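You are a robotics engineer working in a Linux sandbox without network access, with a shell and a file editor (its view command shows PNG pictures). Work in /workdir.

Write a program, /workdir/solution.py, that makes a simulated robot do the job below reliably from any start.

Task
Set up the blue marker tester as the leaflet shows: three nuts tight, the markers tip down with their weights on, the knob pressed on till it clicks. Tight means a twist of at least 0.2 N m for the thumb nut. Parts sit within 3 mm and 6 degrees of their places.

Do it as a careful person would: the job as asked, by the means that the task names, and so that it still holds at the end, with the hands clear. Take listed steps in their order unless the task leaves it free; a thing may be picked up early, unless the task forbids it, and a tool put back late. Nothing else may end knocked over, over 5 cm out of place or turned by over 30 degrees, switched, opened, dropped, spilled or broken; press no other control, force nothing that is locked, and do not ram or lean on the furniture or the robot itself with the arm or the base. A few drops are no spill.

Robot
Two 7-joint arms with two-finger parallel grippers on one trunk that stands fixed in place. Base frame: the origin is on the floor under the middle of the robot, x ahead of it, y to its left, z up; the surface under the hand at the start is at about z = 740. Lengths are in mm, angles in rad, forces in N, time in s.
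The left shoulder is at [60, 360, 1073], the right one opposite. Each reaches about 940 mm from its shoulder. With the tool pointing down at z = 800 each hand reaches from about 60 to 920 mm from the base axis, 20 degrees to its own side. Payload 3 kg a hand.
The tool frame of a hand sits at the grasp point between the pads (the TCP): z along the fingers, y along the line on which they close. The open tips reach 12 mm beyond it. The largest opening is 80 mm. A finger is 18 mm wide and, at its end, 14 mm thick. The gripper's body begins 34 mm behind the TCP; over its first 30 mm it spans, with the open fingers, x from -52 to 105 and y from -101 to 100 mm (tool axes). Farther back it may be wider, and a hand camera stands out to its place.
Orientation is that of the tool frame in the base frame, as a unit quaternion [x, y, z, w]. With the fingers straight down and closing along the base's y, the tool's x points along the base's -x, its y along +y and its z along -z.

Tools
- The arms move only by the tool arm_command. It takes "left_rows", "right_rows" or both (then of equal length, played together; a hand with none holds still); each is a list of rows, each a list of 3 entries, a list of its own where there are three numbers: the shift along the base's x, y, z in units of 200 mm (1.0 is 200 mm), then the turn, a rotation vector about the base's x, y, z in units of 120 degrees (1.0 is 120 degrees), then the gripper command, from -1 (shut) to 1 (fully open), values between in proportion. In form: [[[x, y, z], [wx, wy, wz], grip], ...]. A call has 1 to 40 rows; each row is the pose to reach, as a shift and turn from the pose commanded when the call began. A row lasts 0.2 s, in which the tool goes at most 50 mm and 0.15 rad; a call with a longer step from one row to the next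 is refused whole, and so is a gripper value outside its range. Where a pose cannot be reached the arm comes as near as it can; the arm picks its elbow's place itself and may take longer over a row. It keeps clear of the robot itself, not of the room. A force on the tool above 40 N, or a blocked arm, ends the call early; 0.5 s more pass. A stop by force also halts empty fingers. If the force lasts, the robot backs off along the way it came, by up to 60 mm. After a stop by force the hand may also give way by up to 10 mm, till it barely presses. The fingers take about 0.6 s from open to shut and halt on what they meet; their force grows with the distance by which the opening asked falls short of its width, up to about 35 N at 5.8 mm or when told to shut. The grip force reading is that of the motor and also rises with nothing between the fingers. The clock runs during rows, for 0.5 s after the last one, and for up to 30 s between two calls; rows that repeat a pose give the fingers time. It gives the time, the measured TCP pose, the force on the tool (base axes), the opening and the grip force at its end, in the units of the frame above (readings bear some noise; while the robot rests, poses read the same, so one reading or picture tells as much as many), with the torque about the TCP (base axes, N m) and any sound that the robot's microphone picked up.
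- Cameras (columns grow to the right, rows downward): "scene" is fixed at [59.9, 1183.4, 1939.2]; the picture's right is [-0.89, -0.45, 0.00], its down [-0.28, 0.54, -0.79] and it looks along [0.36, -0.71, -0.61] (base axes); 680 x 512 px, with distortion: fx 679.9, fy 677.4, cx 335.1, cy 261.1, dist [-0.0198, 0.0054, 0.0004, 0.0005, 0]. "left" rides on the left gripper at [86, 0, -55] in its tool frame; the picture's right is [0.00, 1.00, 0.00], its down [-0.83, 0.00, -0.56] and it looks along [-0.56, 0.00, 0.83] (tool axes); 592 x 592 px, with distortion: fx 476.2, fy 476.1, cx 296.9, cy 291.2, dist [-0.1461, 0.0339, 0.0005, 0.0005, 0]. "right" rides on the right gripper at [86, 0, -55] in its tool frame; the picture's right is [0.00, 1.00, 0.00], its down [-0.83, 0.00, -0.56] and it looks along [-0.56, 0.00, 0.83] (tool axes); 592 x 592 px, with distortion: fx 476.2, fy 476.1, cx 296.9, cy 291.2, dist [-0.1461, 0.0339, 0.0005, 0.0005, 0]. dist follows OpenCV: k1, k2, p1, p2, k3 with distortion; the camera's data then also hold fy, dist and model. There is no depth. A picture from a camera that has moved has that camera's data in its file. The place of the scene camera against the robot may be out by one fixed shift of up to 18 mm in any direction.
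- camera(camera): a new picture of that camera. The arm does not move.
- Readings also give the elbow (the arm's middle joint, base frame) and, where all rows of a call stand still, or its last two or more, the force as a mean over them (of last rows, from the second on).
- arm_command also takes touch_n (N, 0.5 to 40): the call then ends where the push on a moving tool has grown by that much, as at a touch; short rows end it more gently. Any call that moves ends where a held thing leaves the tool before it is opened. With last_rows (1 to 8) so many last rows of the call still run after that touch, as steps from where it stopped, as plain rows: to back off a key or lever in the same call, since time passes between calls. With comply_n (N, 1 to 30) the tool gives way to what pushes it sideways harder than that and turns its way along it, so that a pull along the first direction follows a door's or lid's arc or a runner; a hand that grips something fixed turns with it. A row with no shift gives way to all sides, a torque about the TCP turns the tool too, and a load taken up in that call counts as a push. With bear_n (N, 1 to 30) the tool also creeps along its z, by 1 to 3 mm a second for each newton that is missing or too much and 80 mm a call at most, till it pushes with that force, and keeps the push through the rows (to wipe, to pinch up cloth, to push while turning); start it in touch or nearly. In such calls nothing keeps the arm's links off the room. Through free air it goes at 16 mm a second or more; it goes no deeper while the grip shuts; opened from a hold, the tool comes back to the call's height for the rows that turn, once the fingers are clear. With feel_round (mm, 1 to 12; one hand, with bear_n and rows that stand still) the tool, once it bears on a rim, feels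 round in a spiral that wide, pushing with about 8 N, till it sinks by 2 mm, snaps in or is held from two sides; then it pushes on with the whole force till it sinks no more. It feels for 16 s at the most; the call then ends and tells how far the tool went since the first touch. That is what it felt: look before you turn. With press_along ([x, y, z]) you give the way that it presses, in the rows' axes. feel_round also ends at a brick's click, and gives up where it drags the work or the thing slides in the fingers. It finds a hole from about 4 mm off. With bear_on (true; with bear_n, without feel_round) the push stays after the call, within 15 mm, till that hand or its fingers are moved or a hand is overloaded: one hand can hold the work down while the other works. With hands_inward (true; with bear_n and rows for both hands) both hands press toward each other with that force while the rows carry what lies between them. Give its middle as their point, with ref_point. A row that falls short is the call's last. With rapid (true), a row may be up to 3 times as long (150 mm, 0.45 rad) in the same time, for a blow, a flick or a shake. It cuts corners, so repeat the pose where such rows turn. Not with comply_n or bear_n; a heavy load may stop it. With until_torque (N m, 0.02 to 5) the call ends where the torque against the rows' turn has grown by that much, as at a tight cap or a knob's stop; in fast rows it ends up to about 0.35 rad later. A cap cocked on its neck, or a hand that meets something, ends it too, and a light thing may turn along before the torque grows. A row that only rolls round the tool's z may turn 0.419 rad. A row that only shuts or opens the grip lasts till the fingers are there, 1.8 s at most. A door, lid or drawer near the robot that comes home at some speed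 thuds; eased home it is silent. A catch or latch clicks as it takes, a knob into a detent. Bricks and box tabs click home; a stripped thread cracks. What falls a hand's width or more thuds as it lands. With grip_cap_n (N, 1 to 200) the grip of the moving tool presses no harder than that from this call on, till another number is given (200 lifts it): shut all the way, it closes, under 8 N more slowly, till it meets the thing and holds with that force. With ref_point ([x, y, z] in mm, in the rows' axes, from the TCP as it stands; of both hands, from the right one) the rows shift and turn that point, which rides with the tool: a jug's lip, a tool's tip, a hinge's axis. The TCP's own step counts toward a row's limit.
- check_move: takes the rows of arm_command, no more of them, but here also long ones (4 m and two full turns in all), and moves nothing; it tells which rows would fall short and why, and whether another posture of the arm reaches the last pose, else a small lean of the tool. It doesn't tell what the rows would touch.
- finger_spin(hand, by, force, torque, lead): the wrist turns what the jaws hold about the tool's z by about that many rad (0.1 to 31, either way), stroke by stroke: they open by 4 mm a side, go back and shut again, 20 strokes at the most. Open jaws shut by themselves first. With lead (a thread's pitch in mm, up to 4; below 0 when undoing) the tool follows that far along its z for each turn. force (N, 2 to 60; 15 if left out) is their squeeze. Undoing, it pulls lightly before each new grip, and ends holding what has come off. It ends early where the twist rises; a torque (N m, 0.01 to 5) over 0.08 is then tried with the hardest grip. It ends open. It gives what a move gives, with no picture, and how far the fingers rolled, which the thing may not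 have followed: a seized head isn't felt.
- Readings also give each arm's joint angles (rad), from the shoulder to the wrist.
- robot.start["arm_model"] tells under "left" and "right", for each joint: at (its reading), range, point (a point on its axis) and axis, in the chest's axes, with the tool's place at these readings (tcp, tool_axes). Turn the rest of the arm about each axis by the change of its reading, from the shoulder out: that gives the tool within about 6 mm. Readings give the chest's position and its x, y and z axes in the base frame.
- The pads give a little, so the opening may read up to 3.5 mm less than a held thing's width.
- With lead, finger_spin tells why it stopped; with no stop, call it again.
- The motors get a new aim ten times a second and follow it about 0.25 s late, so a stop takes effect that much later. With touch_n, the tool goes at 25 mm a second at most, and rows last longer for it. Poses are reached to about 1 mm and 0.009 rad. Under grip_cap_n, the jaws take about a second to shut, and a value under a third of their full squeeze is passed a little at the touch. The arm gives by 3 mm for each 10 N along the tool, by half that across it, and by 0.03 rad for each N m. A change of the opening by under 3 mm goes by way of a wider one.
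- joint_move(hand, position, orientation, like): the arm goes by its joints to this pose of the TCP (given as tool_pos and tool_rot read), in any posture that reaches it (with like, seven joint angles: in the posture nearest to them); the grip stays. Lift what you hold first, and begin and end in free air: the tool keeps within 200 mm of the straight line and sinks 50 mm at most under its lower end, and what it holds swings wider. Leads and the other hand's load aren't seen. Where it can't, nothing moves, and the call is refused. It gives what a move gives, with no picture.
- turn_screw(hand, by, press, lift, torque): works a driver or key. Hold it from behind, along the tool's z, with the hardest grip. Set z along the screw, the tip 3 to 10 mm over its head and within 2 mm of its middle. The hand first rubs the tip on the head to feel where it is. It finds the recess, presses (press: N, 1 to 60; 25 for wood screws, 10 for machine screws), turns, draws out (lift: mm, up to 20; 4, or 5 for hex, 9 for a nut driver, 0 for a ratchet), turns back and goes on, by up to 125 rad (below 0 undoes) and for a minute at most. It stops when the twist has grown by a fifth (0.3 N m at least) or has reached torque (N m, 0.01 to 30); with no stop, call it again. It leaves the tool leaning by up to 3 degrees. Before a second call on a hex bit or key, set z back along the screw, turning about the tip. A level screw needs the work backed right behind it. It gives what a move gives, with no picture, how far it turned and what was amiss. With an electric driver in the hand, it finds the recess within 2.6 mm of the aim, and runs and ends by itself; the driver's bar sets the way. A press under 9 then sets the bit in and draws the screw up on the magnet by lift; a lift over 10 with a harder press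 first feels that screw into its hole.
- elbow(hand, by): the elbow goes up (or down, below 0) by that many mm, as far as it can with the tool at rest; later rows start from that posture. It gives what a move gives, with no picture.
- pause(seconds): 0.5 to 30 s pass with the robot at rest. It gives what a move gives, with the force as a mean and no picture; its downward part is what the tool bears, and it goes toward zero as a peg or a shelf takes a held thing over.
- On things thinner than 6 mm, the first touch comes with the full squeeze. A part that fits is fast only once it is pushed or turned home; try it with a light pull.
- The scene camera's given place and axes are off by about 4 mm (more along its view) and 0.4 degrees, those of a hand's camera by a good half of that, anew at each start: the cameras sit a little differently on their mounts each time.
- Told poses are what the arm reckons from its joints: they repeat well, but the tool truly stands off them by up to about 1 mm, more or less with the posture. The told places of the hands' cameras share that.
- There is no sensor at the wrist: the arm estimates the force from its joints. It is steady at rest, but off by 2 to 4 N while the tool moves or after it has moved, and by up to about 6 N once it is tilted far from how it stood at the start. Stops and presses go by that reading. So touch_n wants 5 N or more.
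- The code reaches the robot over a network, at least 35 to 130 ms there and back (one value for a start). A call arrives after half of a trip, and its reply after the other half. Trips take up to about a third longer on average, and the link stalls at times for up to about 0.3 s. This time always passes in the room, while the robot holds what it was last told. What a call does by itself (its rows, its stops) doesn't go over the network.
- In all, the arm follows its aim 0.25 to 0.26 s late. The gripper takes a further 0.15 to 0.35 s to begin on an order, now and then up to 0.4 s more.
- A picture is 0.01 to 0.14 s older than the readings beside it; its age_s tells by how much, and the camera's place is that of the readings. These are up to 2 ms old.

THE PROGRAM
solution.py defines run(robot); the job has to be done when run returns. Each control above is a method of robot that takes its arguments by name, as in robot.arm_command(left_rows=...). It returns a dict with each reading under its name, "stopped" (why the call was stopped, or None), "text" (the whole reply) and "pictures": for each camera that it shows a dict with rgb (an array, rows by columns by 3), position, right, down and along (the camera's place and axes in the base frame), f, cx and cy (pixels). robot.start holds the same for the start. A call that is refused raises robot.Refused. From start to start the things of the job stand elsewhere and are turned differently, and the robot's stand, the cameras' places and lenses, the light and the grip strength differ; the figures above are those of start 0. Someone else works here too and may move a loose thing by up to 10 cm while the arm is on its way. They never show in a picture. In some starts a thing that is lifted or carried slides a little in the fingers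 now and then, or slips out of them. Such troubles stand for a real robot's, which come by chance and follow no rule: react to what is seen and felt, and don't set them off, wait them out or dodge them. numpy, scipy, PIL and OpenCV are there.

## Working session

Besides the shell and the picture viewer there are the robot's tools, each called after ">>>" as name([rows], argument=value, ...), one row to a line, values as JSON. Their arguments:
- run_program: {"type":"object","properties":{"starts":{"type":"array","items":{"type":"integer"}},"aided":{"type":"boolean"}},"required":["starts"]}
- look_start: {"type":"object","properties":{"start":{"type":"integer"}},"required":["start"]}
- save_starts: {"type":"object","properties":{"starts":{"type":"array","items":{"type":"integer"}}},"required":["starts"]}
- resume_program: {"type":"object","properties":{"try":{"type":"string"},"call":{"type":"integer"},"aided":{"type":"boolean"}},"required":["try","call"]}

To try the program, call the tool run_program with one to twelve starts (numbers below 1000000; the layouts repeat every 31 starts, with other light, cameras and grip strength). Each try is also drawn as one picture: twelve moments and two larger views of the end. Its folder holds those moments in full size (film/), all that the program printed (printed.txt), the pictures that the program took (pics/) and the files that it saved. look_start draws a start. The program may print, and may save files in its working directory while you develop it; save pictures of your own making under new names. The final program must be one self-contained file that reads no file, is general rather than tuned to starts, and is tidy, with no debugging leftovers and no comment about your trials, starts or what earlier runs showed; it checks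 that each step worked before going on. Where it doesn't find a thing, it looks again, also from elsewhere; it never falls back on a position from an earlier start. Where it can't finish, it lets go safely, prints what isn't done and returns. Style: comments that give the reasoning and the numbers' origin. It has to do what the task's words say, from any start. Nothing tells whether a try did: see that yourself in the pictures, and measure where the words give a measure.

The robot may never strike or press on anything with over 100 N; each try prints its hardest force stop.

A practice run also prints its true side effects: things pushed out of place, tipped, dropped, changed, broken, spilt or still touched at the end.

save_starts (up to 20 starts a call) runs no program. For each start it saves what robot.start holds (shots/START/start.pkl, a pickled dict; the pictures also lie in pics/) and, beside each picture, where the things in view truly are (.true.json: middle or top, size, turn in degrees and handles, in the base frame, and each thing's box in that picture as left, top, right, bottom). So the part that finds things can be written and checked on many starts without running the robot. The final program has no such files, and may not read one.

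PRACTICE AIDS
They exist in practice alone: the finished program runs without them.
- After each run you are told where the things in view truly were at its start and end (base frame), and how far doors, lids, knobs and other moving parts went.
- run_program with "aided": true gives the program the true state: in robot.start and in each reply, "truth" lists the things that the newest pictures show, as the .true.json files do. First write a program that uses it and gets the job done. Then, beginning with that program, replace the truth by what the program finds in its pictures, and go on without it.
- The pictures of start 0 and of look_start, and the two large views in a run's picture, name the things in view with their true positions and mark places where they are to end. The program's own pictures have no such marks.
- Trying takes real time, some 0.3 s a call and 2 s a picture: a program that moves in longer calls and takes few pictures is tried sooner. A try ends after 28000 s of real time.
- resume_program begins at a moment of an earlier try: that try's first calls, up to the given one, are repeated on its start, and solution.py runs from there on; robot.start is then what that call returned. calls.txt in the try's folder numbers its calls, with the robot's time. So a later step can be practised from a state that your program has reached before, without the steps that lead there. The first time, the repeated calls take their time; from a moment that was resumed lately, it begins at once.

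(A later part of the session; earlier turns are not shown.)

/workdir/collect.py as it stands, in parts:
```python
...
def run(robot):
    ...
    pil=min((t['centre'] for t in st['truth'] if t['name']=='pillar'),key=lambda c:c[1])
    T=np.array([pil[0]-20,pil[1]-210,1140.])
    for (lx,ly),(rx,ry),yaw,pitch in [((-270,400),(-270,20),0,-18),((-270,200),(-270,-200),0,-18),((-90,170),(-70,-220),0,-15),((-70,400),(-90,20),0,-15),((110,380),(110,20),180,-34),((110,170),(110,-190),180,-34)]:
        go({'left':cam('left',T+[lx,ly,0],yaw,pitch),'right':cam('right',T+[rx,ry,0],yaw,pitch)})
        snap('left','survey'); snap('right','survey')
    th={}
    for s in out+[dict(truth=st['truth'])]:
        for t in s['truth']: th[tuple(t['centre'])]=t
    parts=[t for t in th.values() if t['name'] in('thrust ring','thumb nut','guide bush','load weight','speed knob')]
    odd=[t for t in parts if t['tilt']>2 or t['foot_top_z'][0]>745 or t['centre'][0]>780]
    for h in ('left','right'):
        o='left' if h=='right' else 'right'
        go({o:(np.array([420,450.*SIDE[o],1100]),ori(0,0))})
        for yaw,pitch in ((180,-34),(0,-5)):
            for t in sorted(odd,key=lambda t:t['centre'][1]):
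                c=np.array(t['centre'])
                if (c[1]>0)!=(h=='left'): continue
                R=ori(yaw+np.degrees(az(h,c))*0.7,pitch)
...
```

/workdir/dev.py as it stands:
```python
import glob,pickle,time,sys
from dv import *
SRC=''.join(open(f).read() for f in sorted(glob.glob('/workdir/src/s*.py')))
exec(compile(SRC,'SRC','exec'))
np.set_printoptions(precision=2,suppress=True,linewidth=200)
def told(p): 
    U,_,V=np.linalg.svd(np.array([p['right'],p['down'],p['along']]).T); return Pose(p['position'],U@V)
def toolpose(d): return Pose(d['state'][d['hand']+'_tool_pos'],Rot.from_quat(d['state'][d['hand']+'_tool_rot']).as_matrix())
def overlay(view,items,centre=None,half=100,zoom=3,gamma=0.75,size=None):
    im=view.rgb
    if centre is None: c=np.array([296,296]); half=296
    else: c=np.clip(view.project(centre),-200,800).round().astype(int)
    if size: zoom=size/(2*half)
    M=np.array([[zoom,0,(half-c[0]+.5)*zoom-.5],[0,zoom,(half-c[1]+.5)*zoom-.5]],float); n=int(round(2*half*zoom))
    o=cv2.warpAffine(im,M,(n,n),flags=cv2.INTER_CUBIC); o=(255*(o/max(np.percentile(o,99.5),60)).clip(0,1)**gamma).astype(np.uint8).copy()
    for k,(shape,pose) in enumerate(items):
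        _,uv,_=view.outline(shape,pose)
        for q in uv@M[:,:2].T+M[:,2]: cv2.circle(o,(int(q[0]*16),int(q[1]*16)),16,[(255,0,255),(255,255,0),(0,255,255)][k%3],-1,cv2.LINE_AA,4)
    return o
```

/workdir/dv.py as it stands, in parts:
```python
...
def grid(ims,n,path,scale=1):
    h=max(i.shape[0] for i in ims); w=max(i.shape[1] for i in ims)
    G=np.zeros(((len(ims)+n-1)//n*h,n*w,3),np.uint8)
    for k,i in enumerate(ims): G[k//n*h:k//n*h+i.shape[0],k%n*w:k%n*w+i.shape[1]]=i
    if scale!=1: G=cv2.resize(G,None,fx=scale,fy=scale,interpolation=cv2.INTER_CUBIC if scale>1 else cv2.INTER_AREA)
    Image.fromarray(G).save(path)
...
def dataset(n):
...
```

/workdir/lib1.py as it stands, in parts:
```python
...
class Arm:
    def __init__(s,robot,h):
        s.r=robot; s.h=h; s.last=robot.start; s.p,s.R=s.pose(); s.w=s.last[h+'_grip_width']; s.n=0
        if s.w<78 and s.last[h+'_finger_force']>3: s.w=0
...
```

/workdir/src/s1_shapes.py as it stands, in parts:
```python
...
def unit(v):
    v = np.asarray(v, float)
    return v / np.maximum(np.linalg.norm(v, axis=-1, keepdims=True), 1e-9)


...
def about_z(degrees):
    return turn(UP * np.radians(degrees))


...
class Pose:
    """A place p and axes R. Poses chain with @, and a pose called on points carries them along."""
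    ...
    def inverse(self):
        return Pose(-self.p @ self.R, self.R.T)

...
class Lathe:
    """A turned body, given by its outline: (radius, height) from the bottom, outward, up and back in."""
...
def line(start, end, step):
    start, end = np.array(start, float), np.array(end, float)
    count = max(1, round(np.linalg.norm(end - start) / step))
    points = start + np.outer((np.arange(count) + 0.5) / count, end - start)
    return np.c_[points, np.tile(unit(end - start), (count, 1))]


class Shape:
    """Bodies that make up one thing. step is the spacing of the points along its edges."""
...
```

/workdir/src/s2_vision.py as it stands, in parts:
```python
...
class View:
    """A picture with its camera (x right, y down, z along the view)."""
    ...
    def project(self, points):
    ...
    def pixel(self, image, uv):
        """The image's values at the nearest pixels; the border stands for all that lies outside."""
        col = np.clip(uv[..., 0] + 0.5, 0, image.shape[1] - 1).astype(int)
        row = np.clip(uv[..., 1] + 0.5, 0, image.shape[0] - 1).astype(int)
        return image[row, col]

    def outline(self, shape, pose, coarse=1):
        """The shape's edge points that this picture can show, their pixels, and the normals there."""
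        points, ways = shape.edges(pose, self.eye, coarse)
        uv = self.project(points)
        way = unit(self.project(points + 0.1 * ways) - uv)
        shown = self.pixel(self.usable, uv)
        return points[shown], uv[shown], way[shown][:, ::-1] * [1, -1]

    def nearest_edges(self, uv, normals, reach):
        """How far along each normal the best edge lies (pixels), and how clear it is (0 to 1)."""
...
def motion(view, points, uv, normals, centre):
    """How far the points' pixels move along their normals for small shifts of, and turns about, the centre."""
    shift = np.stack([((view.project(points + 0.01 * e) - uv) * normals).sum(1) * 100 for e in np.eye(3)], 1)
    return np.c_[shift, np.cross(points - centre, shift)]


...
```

View /workdir/v/a.png

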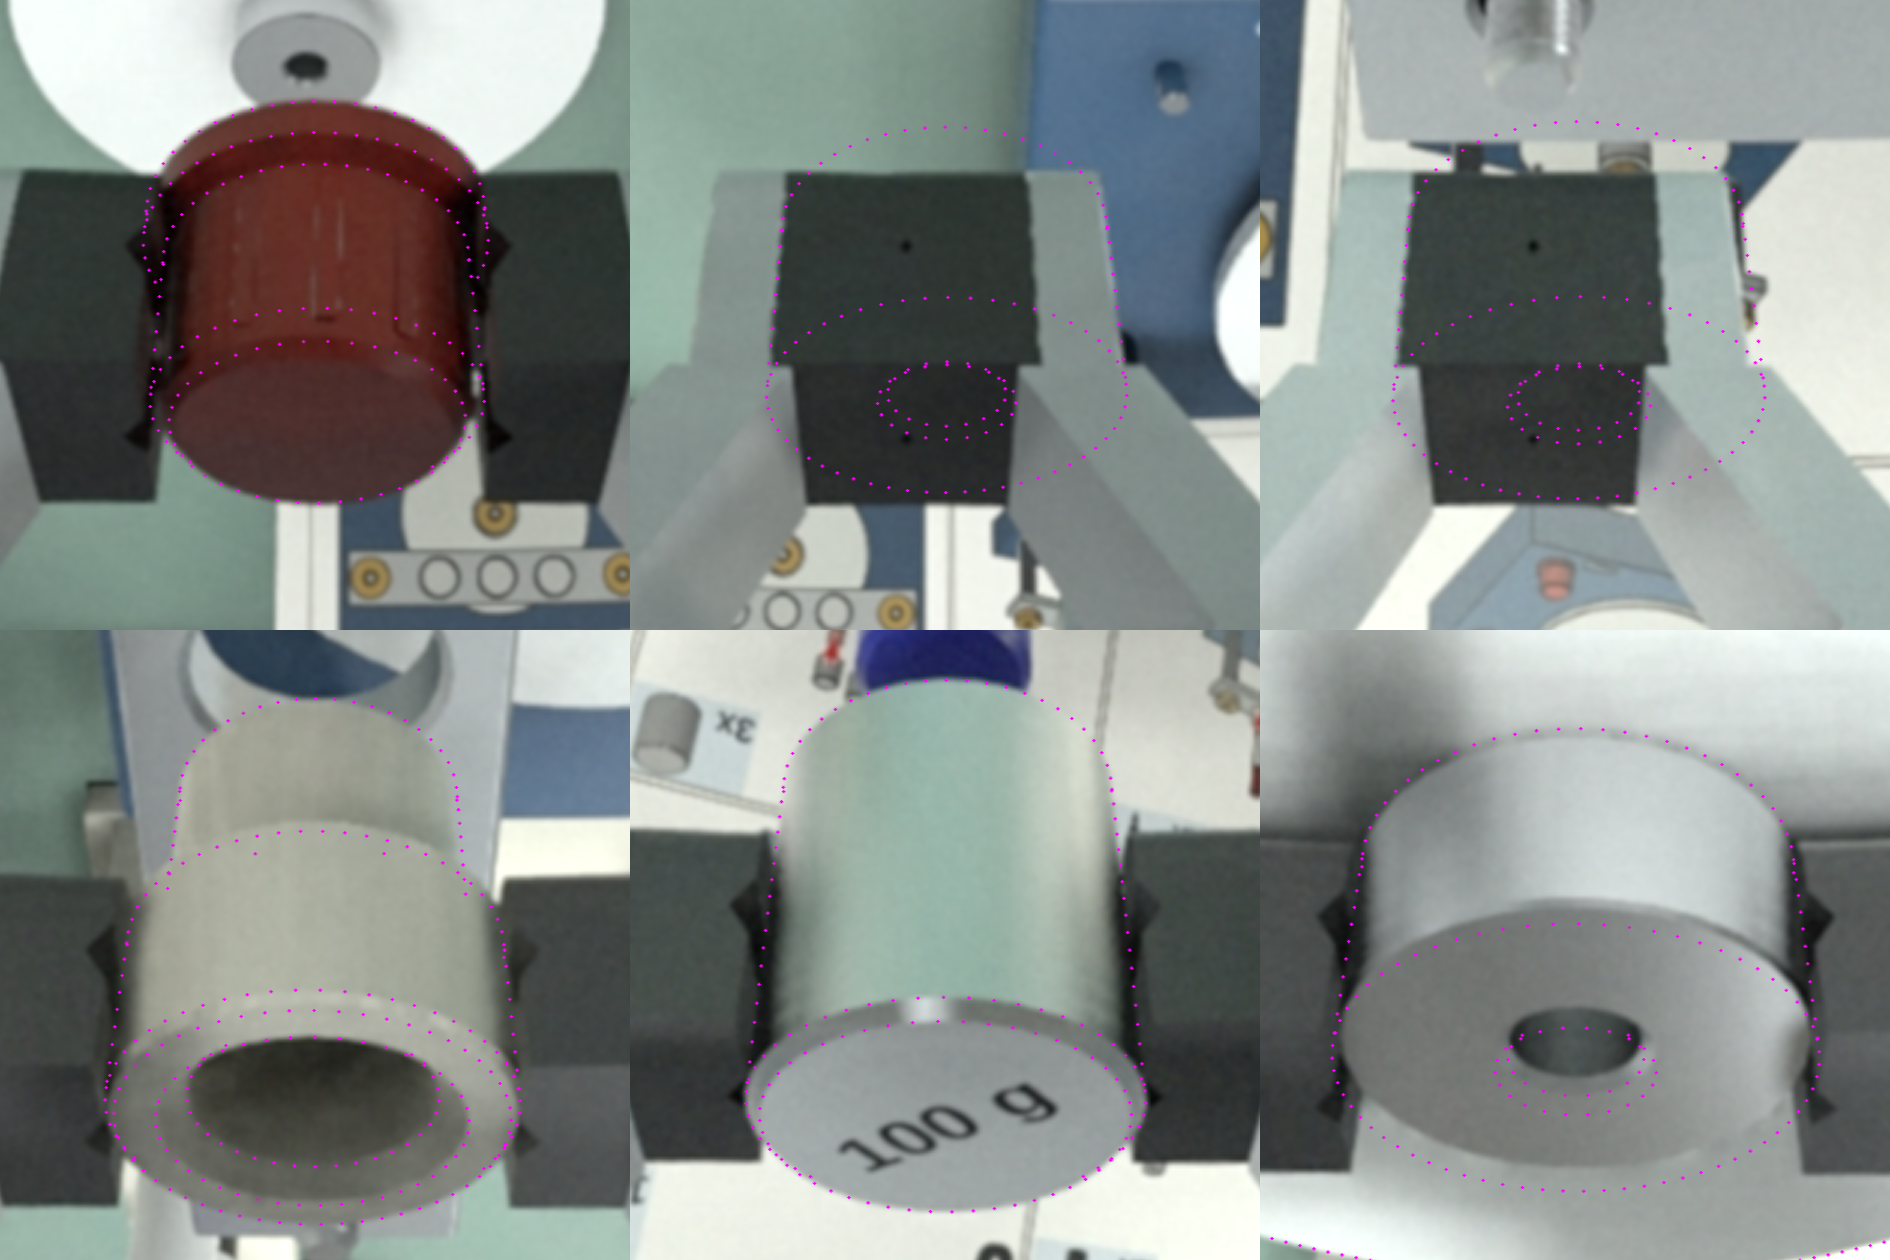

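```bash
cd /workdir && cat >> dev.py <<'E'
_a=np.arctan2(0.5613,0.8277); MOUNT0=Pose([86,0,-55],np.array([[0,1,0],[-np.cos(_a),0,-np.sin(_a)],[-np.sin(_a),0,np.cos(_a)]]).T)
def tpose(t):
    return Pose(t['centre'],about_z(t['yaw']))
E
cat > /tmp/ba.py <<'E'
import sys; sys.path.insert(0,'/workdir')
from dev import *
SH={'thumb nut':([(4.3,-7.5),(13.2,-7.5),(13.2,7.5),(4.3,7.5)],15),
'guide bush':([(8.6,-15),(11.5,-15),(11.5,1),(14,1),(14,15),(9,15)],30),
'thrust ring':([(4.5,-5),(14,-5),(14,5),(4.5,5)],10),
'load weight':([(9,-14),(13,-14),(13,13.6),(0,14)],28)}
res={0:[],1:[]}; mounts={}
for n in range(0,31):
    D,th,T=dataset(n)
    for h in('left','right'):
        obs=[]
        for i,d in enumerate(D):
            if d['hand']!=h: continue
            cam=told(d['pic']); v=View(d['pic'],cam); v.usable[400:,:150]=0; v.usable[400:,440:]=0
            for k,t in enumerate(th):
                if t['name'] in SH and t['tilt']<1:
                    o,H=SH[t['name']]; c=np.array(t['centre']); c[2]=round(t['foot_top_z'][0]/10)*10+H/2
                    if not v.pixel(v.usable,v.project(c)): continue
                    q,s=fit(Shape(Lathe(o)),Pose(c),[v],[5,5,0,0,0,0],(10,7,5,3,2,1.5))
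                    if s>0.45: obs.append((i,k,c,q.p,cam,toolpose(d)@MOUNT0))
        for hyp in (0,1):
            A=[];b=[];ks=sorted({o[1] for o in obs}); vs=sorted({o[0] for o in obs})
            for i,k,c,q,cam,cam2 in obs:
                C=(cam,cam2)[hyp]; m=cam.inverse()(q); X=C.inverse()(c); u=unit(m)
                for e in np.linalg.svd(u[None])[2][1:]:
                    row=np.zeros(6+2*len(ks)); row[:3]=e; row[3:6]=np.cross(X,e)/300; row[6+2*ks.index(k):8+2*ks.index(k)]=-(C.R@e)[:2]; A.append(row); b.append(e@X)
            A=np.array(A); b=np.array(b); w=np.ones(len(b))
            for it in range(10):
                x=np.linalg.solve(A.T@(A*w[:,None])+np.diag([.01]*6+[3]*(2*len(ks))),A.T@(b*w)); r=b-A@x; w=1/(1+(r/0.7)**2)
            res[hyp]+=list(r)
            if hyp==0: print(n,h,len(obs),x[:3],np.degrees(x[3:6]/300),round(np.median(abs(r)),2),end=' | '); mounts[n,h]=x[:6]
            else: print(x[:3],round(np.median(abs(r)),2))
for k in res: print(k,np.percentile(np.abs(res[k]),[50,75,90]))
M=np.array(list(mounts.values())); print(M.mean(0),M.std(0))
pickle.dump(mounts,open('/tmp/mounts.pkl','wb'))
E
time python3 /tmp/ba.py | tail -24
```

```text
20 right 22 [-0.23 -0.48  1.06] [ 0.17  0.24 -0.14] 0.31 | [-0.16 -0.72  0.32] 0.16
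21 left 37 [-2.79  1.6   0.01] [ 0.15  0.17 -0.21] 0.15 | [-3.14  0.93  1.5 ] 0.2
21 right 19 [ 0.37 -1.46  2.2 ] [-0.15  0.37  0.4 ] 0.17 | [-0.39 -0.56  2.26] 0.23
22 left 24 [-0.79  1.28  0.86] [ 0.06 -0.04 -0.05] 0.24 | [-1.34  0.59  1.25] 0.16
22 right 23 [ 0.12 -1.94  0.17] [-0.18 -0.19 -0.27] 0.17 | [ 1.06 -1.41 -0.87] 0.29
23 left 48 [1.81 0.46 0.5 ] [-0.19 -0.39 -0.18] 0.32 | [0.   1.7  1.09] 0.23
23 right 15 [-2.61  1.36 -2.17] [ 0.08 -0.12 -0.11] 0.29 | [-2.75  2.32 -2.54] 0.19
24 left 27 [ 1.27  0.44 -5.27] [-0.24 -0.19 -0.31] 0.36 | [ 0.65  2.17 -5.37] 0.22
24 right 7 [ 1.   -0.37  0.03] [-0.14 -0.03 -0.13] 0.17 | [ 0.79 -1.05  0.96] 0.14
25 left 36 [-1.82  0.93  0.01] [ 0.32 -0.19  0.14] 0.32 | [-1.55 -0.2   1.79] 0.2
25 right 23 [0.8  1.6  2.27] [-0.06  0.12  0.12] 0.23 | [0.45 1.77 2.58] 0.21
26 left 34 [ 0.66 -2.62  1.56] [ 0.25  0.05 -0.25] 0.28 | [-0.8  -2.26  3.02] 0.33
26 right 9 [ 1.44  5.06 -2.58] [ 0.38  0.03 -0.47] 0.26 | [ 1.08  4.7  -2.28] 0.19
27 left 12 [ 3.42 -0.51 -0.9 ] [-0.07 -0.37 -0.  ] 0.22 | [ 4.1  -0.22  0.37] 0.23
27 right 17 [-2.02 -1.19 -1.04] [-0.01  0.1  -0.16] 0.15 | [-0.82 -1.84 -0.2 ] 0.21
28 left 31 [ 0.69 -2.02  2.66] [-0.31  0.09 -0.1 ] 0.35 | [ 0.65 -0.6   2.6 ] 0.15
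28 right 15 [1.49 3.14 4.53] [-0.31  0.17  0.01] 0.16 | [2.48 3.22 4.02] 0.23
29 left 26 [-1.7  -2.    2.31] [-0.71  0.43  0.08] 0.59 | [-1.17  1.43  1.06] 0.37
29 right 16 [-1.91 -1.89  3.12] [-0.1   0.21  0.07] 0.3 | [-0.91 -0.96  2.38] 0.19
30 left 10 [-0.87  2.4  -4.3 ] [ 0.03 -0.16 -0.34] 0.35 | [-2.54  0.66 -3.94] 0.31
30 right 17 [ 2.87 -0.78  0.54] [ 0.42 -0.08 -0.18] 0.19 | [ 1.97 -0.31  0.55] 0.14
0 [0.25 0.49 0.94]
1 [0.21 0.42 0.7 ]
[ 0.08 -0.1   0.81 -0.16  0.14 -0.26] [1.66 1.72 2.49 1.32 1.09 1.03]
real	0m13.844s
user	0m13.622s
sys	0m0.248s
```

```bash
cd /workdir && sed -i 's/if hyp==0: print(n,h,len(obs),x\[:3\],np.degrees(x\[3:6\]\/300),round(np.median(abs(r)),2),end=. | .); mounts\[n,h\]=x\[:6\]/if hyp==1: mounts[n,h]=MOUNT0@Pose(x[:3],turn(x[3:6]\/300))/; s/^            else: print.*//; s/^M=np.array(list.*//' /tmp/ba.py && sed -i 's#/tmp/mounts.pkl#mounts0.pkl#; s/pickle.dump(mounts,/pickle.dump({k:(v.p,v.R) for k,v in mounts.items()},/' /tmp/ba.py && python3 /tmp/ba.py && cat >> dev.py <<'E'
MOUNTS={k:Pose(*v) for k,v in pickle.load(open('/workdir/mounts0.pkl','rb')).items()}
def tview(d,n):
    v=View(d['pic'],toolpose(d)@MOUNTS[n,d['hand']]); return v
E
cat > /tmp/a.py <<'E'
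import sys; sys.path.insert(0,'/workdir')
from dev import *
G=pickle.load(open('runs/006_start0/geo.pkl','rb'))
print(type(G),len(G)); print(G[0].keys() if isinstance(G,list) else G.keys())
print([(i,g['tag'],g['hand']) for i,g in enumerate(G)])
grid([g['pic']['rgb'] for g in G],7,'v/a.png',0.45)
E
python3 /tmp/a.py
```

```text
0 [0.25 0.49 0.94]
1 [0.21 0.42 0.7 ]
<class 'list'> 29
dict_keys(['tag', 'hand', 'pic', 'state'])
[(0, 'hand_y', 'left'), (1, 'hand_x', 'left'), (2, 'fing_x', 'left'), (3, 'own', 'right'), (4, 'fing_y', 'left'), (5, 'fing_30', 'left'), (6, 'tester', 'right'), (7, 'tester', 'right'), (8, 'tester', 'right'), (9, 'tester', 'right'), (10, 'tester', 'right'), (11, 'nut', 'right'), (12, 'nut', 'right'), (13, 'nut', 'right'), (14, 'bush', 'right'), (15, 'bush', 'right'), (16, 'bush', 'right'), (17, 'wt', 'right'), (18, 'wt', 'right'), (19, 'wt', 'right'), (20, 'knob', 'right'), (21, 'knob', 'right'), (22, 'knob', 'right'), (23, 'bar', 'right'), (24, 'bar', 'right'), (25, 'bar', 'right'), (26, 'disc', 'right'), (27, 'disc', 'right'), (28, 'disc', 'right')]
```

View /workdir/v/a.png

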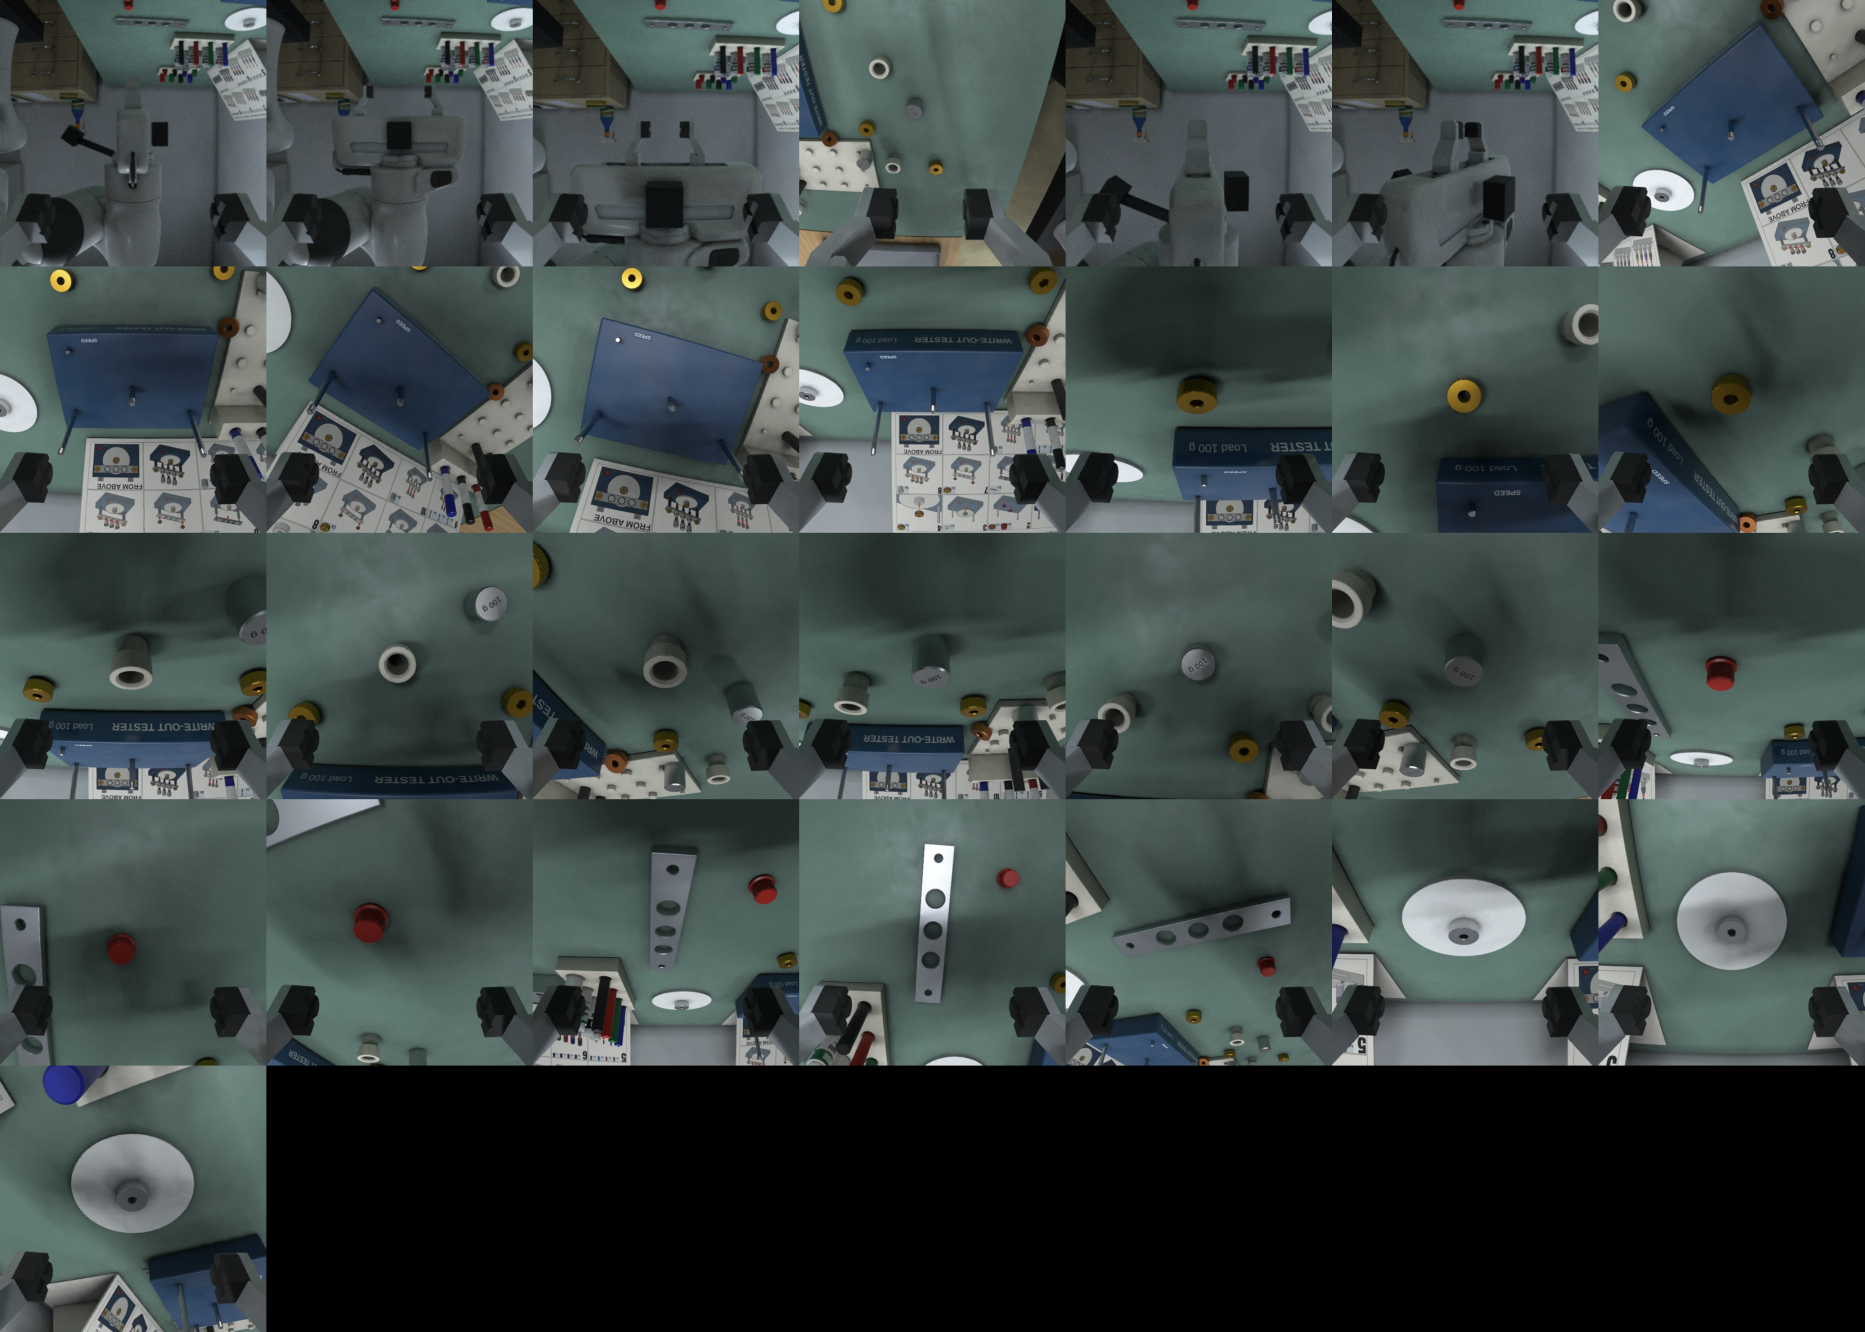

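```bash
cd /workdir && cat > /tmp/a.py <<'E'
import sys; sys.path.insert(0,'/workdir')
from dev import *
def plane(v,T,o,u,w,ur,wr,s):
    us=np.arange(ur[0],ur[1],s); ws=np.arange(wr[0],wr[1],s)
    X=np.array(o,float)+us[None,:,None]*np.array(u,float)+ws[:,None,None]*np.array(w,float)
    return cv2.remap(v.rgb,v.project(T(X)).astype(np.float32),None,cv2.INTER_CUBIC)
def mark(im,ur,wr,s,g=5):
    im=(255*(im/np.percentile(im,99)).clip(0,1)**0.7).astype(np.uint8).copy()
    for a in np.arange(np.ceil(ur[0]/g)*g,ur[1],g):
        c=int(round((a-ur[0])/s)); im[::6,min(c,im.shape[1]-1)]=(255,255,0); cv2.putText(im,f'{a:.0f}',(c+1,10),0,0.4,(255,0,255))
    for a in np.arange(np.ceil(wr[0]/g)*g,wr[1],g):
        c=int(round((a-wr[0])/s)); im[min(c,im.shape[0]-1),::6]=(255,255,0); cv2.putText(im,f'{a:.0f}',(0,c-1),0,0.4,(255,0,255))
    return im
if __name__=='__main__':
  acc=[0,0,0]; ws=[]
  for n in range(31):
    D,th,T=dataset(n)
    for d in D[:2]:
        v=tview(d,n); t=toolpose(d); ws.append(d['state'][d['hand']+'_grip_width'])
        for s in (1,-1):
            acc[0]=acc[0]+plane(v,t,[9,0,0],[0,s,0],[0,0,1],(30,70),(-25,20),0.07)
            acc[1]=acc[1]+plane(v,t,[0,s*40,0],[1,0,0],[0,0,1],(-20,20),(-25,20),0.07)
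  D,th,T=dataset(3); d=D[2]; v=tview(d,3); t=toolpose(d)
  print(np.percentile(ws,[0,50,100]))
  grid([mark(acc[0],(30,70),(-25,20),0.07),mark(acc[1],(-20,20),(-25,20),0.07),mark(plane(v,t,[9,0,0],[0,1,0],[0,0,1],(30,70),(-25,20),0.07),(30,70),(-25,20),0.07),
    ],3,'v/a.png')
E
cp /tmp/a.py /tmp/pl.py; python3 /tmp/a.py
```

```text
[79.9 80.  80.2]
```

View /workdir/v/a.png

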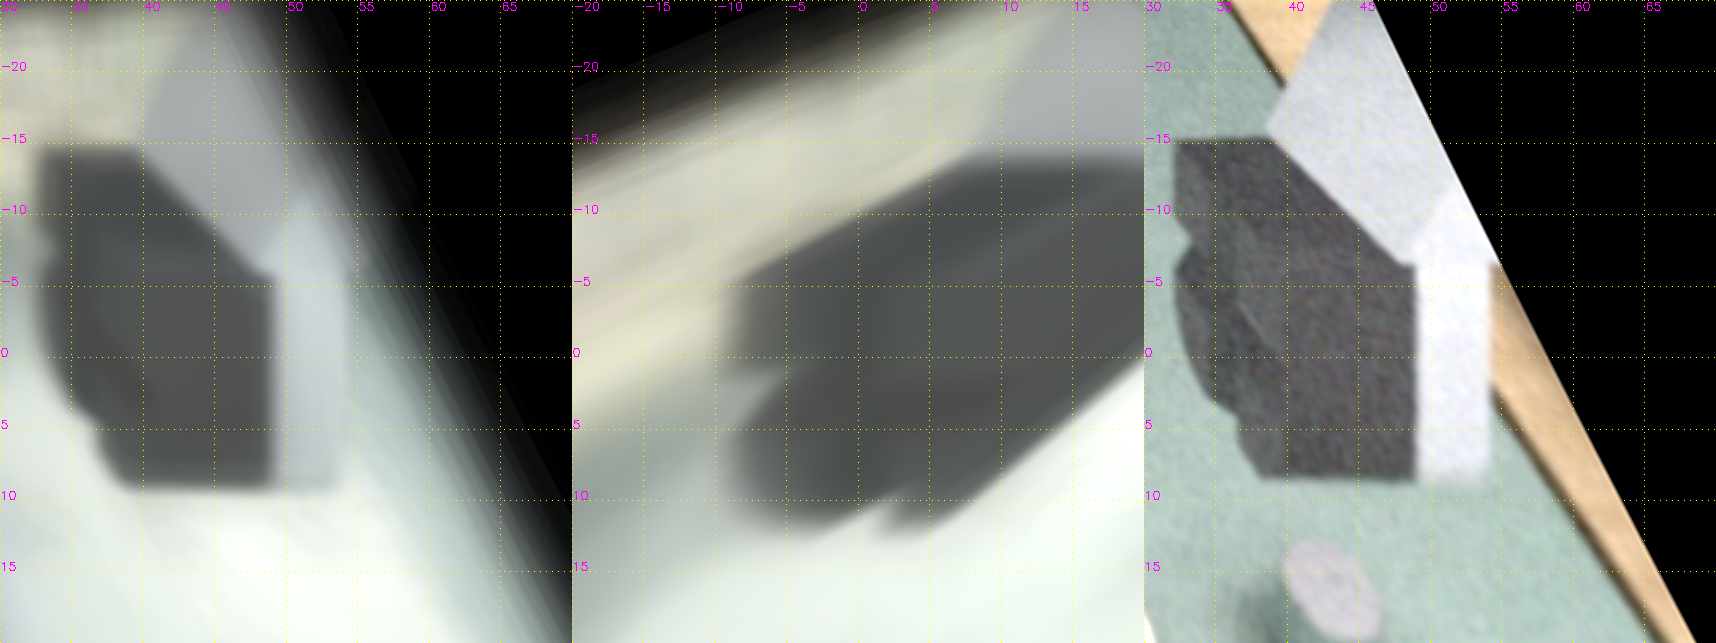

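```bash
cd /workdir && cat > /tmp/a.py <<'E'
import sys; sys.path.insert(0,'/workdir'); sys.path.insert(0,'/tmp')
from dev import *
from pl import plane,mark
acc=[0]*6; cnt=[0]*6
spec=[(([0,0,-30],[0,-1,0],[-1,0,0]),(-300,-120),(-110,170),(2,4,6,8,10)),(([0,0,18],[0,-1,0],[-1,0,0]),(-300,-120),(-110,170),(2,4,6,8,10)),
 (([0,0,0],[0,-1,0],[-1,0,0]),(-130,130),(-110,170),(1,5,7,9))]
for n in range(31):
    if n in(2,3,15,27,30): continue
    D,th,T=dataset(n)
    for k,(pl,ur,wr,ids) in enumerate(spec):
        for i in ids:
            v=tview(D[i],n); v.rgb=np.dstack([v.rgb,np.ones((592,592),np.float32)]); v.rgb[400:,:150]=0; v.rgb[400:,440:]=0
            acc[k]=acc[k]+plane(v,Pose(T),*pl,ur,wr,0.33)
grid([mark(a[...,:3]/np.maximum(a[...,3:],1),s[1],s[2],0.33,20) for a,s in zip(acc[:2],spec)],2,'v/b.png')
im=np.concatenate([mark(a[...,:3]/np.maximum(a[...,3:],1),s[1],s[2],0.33,20) for a,s in zip(acc[:3],spec)],1); Image.fromarray(im).save('v/a.png')
E
python3 /tmp/a.py
```

```text
(no output)
```

View /workdir/v/a.png

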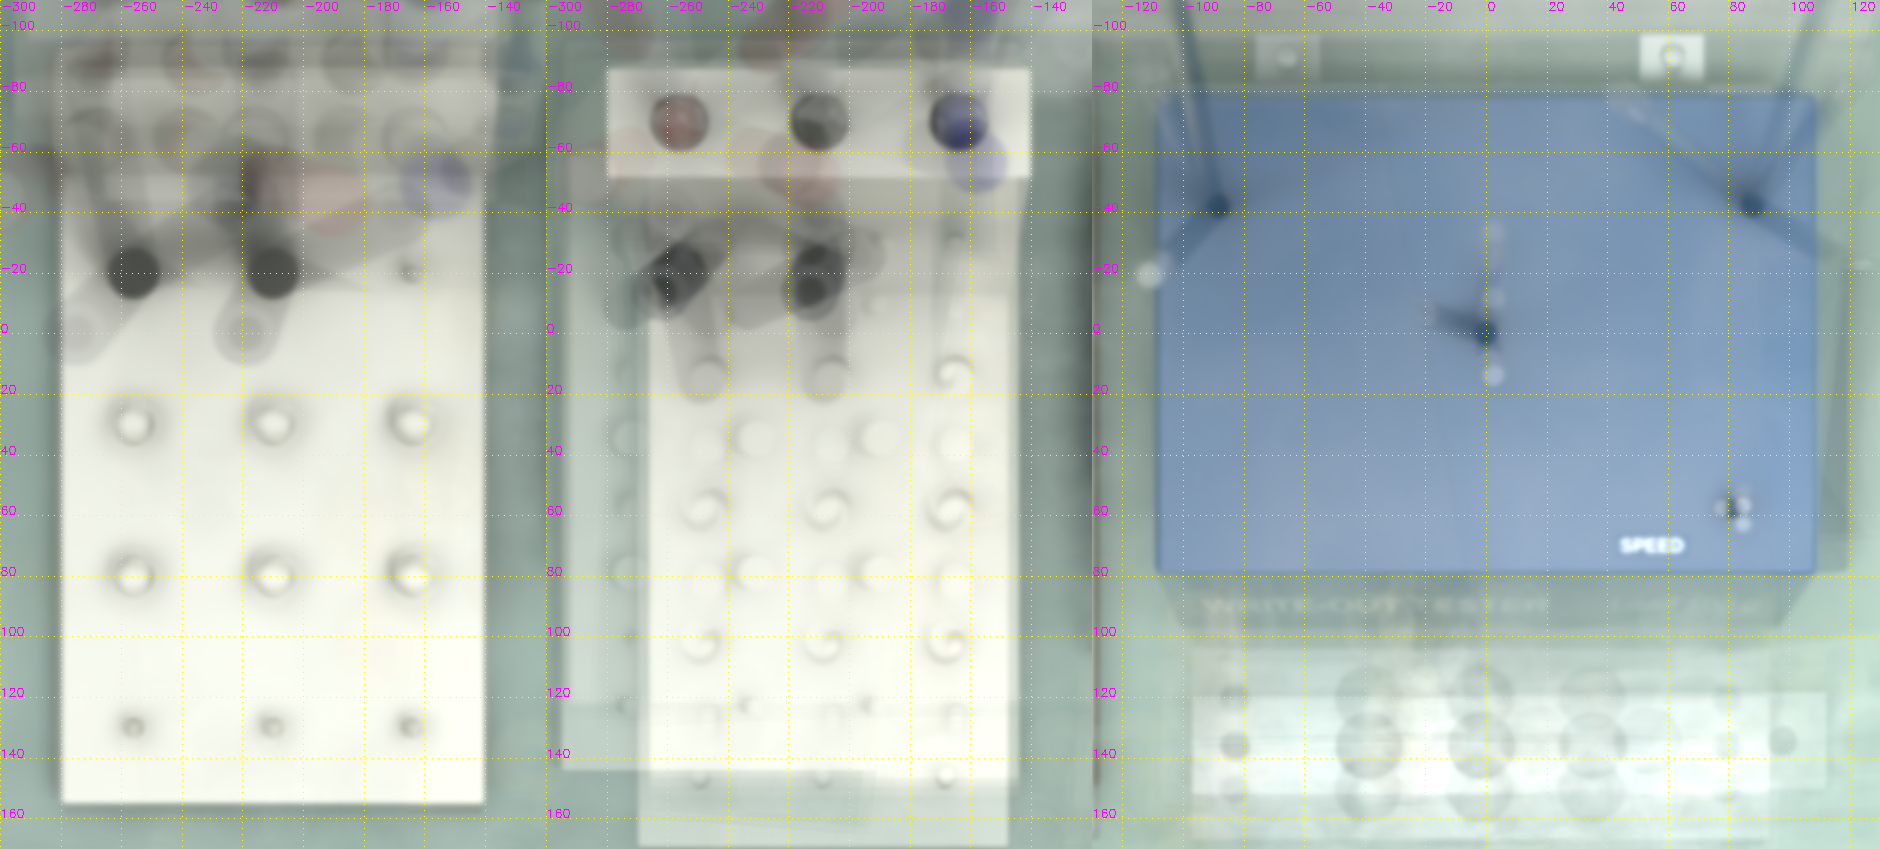

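```bash
cd /workdir && cat > /tmp/dims.py <<'E'
import sys; sys.path.insert(0,'/workdir')
from dev import *
OUT={'speed knob':[(3,-9),(13,-9),(13,-6),(11.5,-4.5),(11.5,7.5),(10,9),(0,9),(0,0),(3,0)],
'thumb nut':[(4.3,-7.5),(13.2,-7.5),(13.2,7.5),(5,7.5),(4.3,6.8)],
'thrust ring':[(4.5,-5),(14,-5),(14,5),(5.3,5),(4.5,4.2)],
'guide bush':[(8.6,-15),(11.5,-15),(11.5,1),(14,1),(14,14.3),(13.3,15),(10.7,15),(8.6,13)],
'load weight':[(9,-14),(13,-14),(13,13),(12,14),(0,14),(0,0),(9,0)],
'test disc':[(4.5,-10),(66,-10),(66,-6),(16,-6),(16,10),(5.3,10),(4.5,9)],
'pillar':[(4.5,-35),(9,-35),(9,35),(5.3,35),(4.5,34)]}
S=[]
for r in ('008_start14','009_start14','019_start14','015_start14','020_start14'): S+=pickle.load(open(f'runs/{r}/shots.pkl','rb'))
G=pickle.load(open('runs/006_start0/geo.pkl','rb'))
obs={k:[] for k in OUT}
def blind(v): v.usable[400:,:150]=0; v.usable[400:,440:]=0; return v
D0,th0,_=dataset(0)
for g in G[6:]:
    v=blind(tview(g,0))
    for t in th0:
        if t['name'] in OUT and t['tilt']<1 and np.linalg.norm(t['centre']-v.eye)<260 and v.pixel(v.usable,v.project(t['centre'])): obs[t['name']].append([v,t,'geo'])
for d in S:
    v=None
    for t in d['truth'] or []:
        if t['name'] in OUT and t['tilt']<2 and np.linalg.norm(np.array(t['centre'])-d['pic']['position'])<200:
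            v=v or tview(d,14)
            if v.pixel(v.usable,v.project(t['centre'])): obs[t['name']].append([v,t,'hand' if np.linalg.norm(t['centre']-toolpose(d).p)<35 else 's14'])
for n in range(31):
    D,th,T=dataset(n)
    for d in D[12:]:
        v=None
        for t in th:
            if t['name'] in OUT and t['tilt']<1 and np.linalg.norm(np.array(t['centre'])-d['pic']['position'])<270 and len(obs[t['name']])<45:
                v=v or blind(tview(d,n))
                if v.pixel(v.usable,v.project(t['centre'])): obs[t['name']].append([v,t,'close'])
def refine(name,O,ob,iters=5):
    O=np.array(O,float); P=[]
    for v,t,src in ob:
        c=np.array(t['centre']); H=O[:,1].max()*2
        if src!='hand' and t['foot_top_z'][0]<755: c[2]=round(t['foot_top_z'][0]/10)*10+H/2
        P.append(Pose(c))
    for it in range(iters):
        sh=Shape(Lathe(O),step=1.0); rows=[[] for _ in O]; sc=[]
        for i,(v,t,src) in enumerate(ob):
            P[i],s=fit(sh,P[i],[v],[2,2,.1,0,0,0] if src!='hand' else [2,2,1,.1,.1,0],(6,4,2,1.5) if it==0 else (2,1.5)); sc.append(s)
            if s<0.3: continue
            X,uv,nn=v.outline(sh,P[i]); g,c=v.nearest_edges(uv,nn,2.5 if it<3 else 1.5); m=motion(v,X,uv,nn,P[i].p)[:,:3]@P[i].R
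            L=P[i].inverse()(X); r=np.hypot(L[:,0],L[:,1])
            for k,(rk,hk) in enumerate(O):
                sel=(abs(r-rk)<1e-3)&(abs(L[:,2]-hk)<1e-3)
                if sel.any(): rows[k].append(np.c_[(m[sel,:2]*L[sel,:2]).sum(1)/rk,m[sel,2],g[sel],c[sel]])
        info=[]
        for k,rw in enumerate(rows):
            if not rw: info.append('-'); continue
            rw=np.concatenate(rw); x=np.zeros(2)
            for _ in range(5):
                w=rw[:,3]/(1+(rw[:,2]-rw[:,:2]@x)**2)**2
                x=np.linalg.solve(rw[:,:2].T@(rw[:,:2]*w[:,None])+np.eye(2)*30,rw[:,:2].T@(rw[:,2]*w))
            info.append(f'({O[k,0]+x[0]:.2f},{O[k,1]+x[1]:.2f} q{w.mean():.2f} n{len(w)})')
            if len(w)>100: O[k]+=x
    print(name,len(ob),np.round(np.percentile(sc,[10,50,90]),2),' '.join(info))
    return O,P
if __name__=='__main__':
  ims=[]
  for name in OUT:
    O,P=refine(name,OUT[name],obs[name])
    order=np.argsort([np.linalg.norm(p.p-o[0].eye) for p,o in zip(P,obs[name])])
    for i in order[[0,len(order)//3]]:
        v=obs[name][i][0]; ims.append(overlay(v,[(Shape(Lathe(O),step=2),P[i])],P[i].p,int((22 if name!='pillar' else 35)*476/np.linalg.norm(P[i].p-v.eye)),size=380))
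  grid(ims,5,'v/a.png')
E
time python3 /tmp/dims.py
```

```text
Traceback (most recent call last):
  File "/tmp/dims.py", line 64, in <module>
    O,P=refine(name,OUT[name],obs[name])
        ~~~~~~^^^^^^^^^^^^^^^^^^^^^^^^^^
  File "/tmp/dims.py", line 59, in refine
    print(name,len(ob),np.round(np.percentile(sc,[10,50,90]),2),' '.join(info))
                                ~~~~~~~~~~~~~^^^^^^^^^^^^^^^
IndexError: index -1 is out of bounds for axis 0 with size 0

real	0m1.439s
user	0m0.856s
sys	0m0.745s
```

View /workdir/v/a.png

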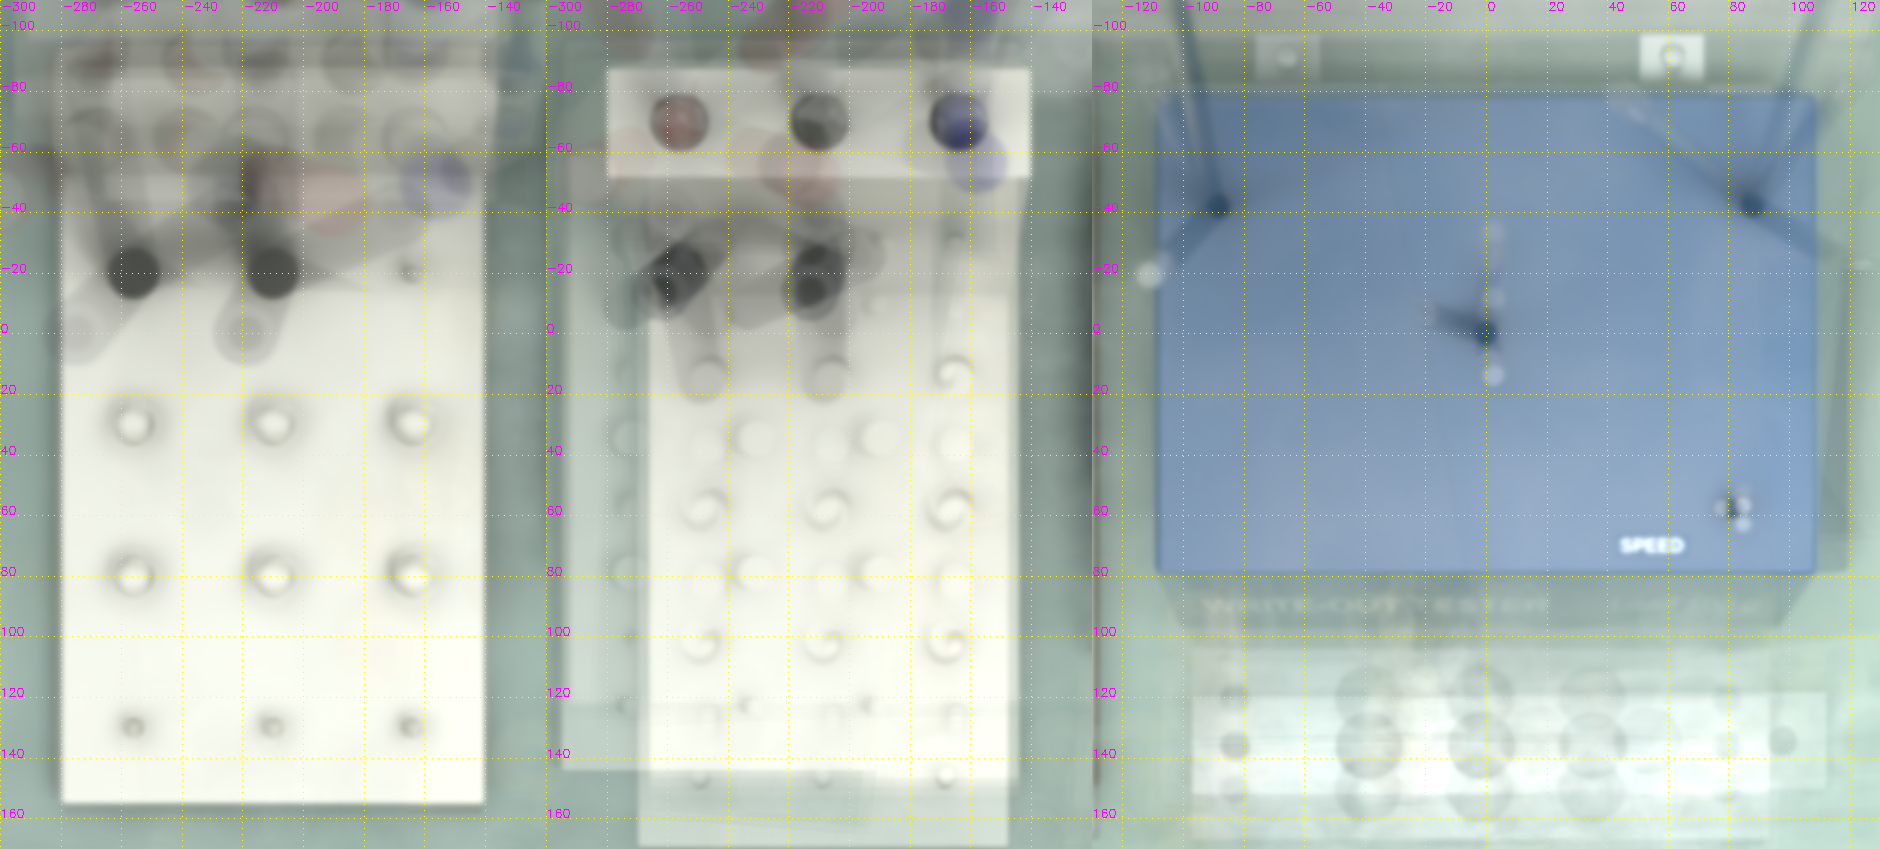

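```bash
cd /workdir && cat > /tmp/fing.py <<'E'
import sys; sys.path.insert(0,'/workdir')
from dev import *
class Wire:
    cut=False
    def __init__(s,lines): s.lines=lines
    def holds(s,p): return np.zeros(p.shape[:-1],bool)
    def edges(s,eye,step): return np.concatenate([line(a,b,step) for a,b in s.lines])
def lines(q):
    L=[]
    for s in (1,-1):
        L+=[((9,s*40.5,q[0]),(9,s*48,q[0])),((9,s*q[1],-5.5),(9,s*q[1],8)),((9,s*q[2],-5),(9,s*q[2],8)),((-9,s*41,q[3]),(-9,s*47,q[3])),((-7,s*q[4],-6.5),(7,s*q[4],-6.5))]
    return L
q=np.array([9.2,49,54,-5.3,48.3])
V=[]
for n in range(31):
    D,th,T=dataset(n)
    for h in('left','right'):
        V.append((n,h,[View(d['pic'],MOUNT0) for d in D[:12] if d['hand']==h][:3]))
for it in range(4):
    sh=Shape(Wire(lines(q)),step=1.0); res=[[] for _ in q]; dev=[]; rep=[]; sc=[]
    for n,h,vs in V:
        ms=[]
        for v in vs:
            v.camera=MOUNTS[n,h]; v.eye=v.camera.p
            p,s=fit(sh,Pose(),[v],[3,3,3,.02,.3,.3],(8,6,4,3,2,1.5)); sc.append(s); ms.append(p.p)
            for k in range(5):
                X,uv,nn=v.outline(Shape(Wire(lines(q)[k::5]),step=1),p); g,c=v.nearest_edges(uv,nn,3)
                m=motion(v,X,uv,nn,p.p); d=[m[:,2],m[:,1]*np.sign(X[:,1]),m[:,1]*np.sign(X[:,1]),m[:,2],m[:,1]*np.sign(X[:,1])][k]
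                res[k].append([np.median(g/d),c.mean()])
        dev.append(np.median(ms,0)); rep.append(np.std(ms,0))
    r=np.array([np.median(x,0) for x in res]); print(q,r.T,np.percentile(sc,[5,50]),'dev',np.median(dev,0),np.std(dev,0),'rep',np.percentile(rep,[50,90],axis=0))
    q+=r[:,0]
n,h,vs=V[5]; v=vs[0]; p,s=fit(sh,Pose(),[v],[3,3,3,.02,.3,.3],(8,6,4,3,2,1.5))
grid([overlay(v,[(sh,p)],[0,45*s,0],80) for s in(1,-1)],2,'v/a.png')
E
python3 /tmp/fing.py
```

```text
[ 9.2 49.  54.  -5.3 48.3] [[-0.5   0.04 -0.1  -0.01 -0.  ]
 [ 0.72  1.    0.86  0.27  0.99]] [0.5 0.6] dev [0.27 0.14 0.73] [0.58 0.62 0.57] rep [[0.04 0.02 0.18]
 [0.09 0.19 0.53]]
[ 8.7  49.04 53.9  -5.31 48.3 ] [[-0.43  0.02 -0.02  0.06 -0.01]
 [ 0.99  1.    0.85  0.16  1.  ]] [0.45 0.67] dev [0.27 0.15 0.79] [0.6  0.52 0.62] rep [[0.03 0.01 0.01]
 [0.07 0.01 0.01]]
[ 8.27 49.06 53.89 -5.26 48.29] [[-0.01  0.01 -0.01  0.06 -0.  ]
 [ 0.99  1.    0.85  0.15  1.  ]] [0.49 0.78] dev [0.31 0.15 0.82] [0.56 0.55 0.58] rep [[0.02 0.01 0.01]
 [0.04 0.02 0.02]]
[ 8.26 49.07 53.88 -5.19 48.28] [[-0.    0.    0.    0.05 -0.  ]
 [ 0.99  1.    0.85  0.15  1.  ]] [0.49 0.78] dev [0.31 0.16 0.82] [0.56 0.55 0.58] rep [[0.02 0.01 0.01]
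 [0.04 0.02 0.02]]
```

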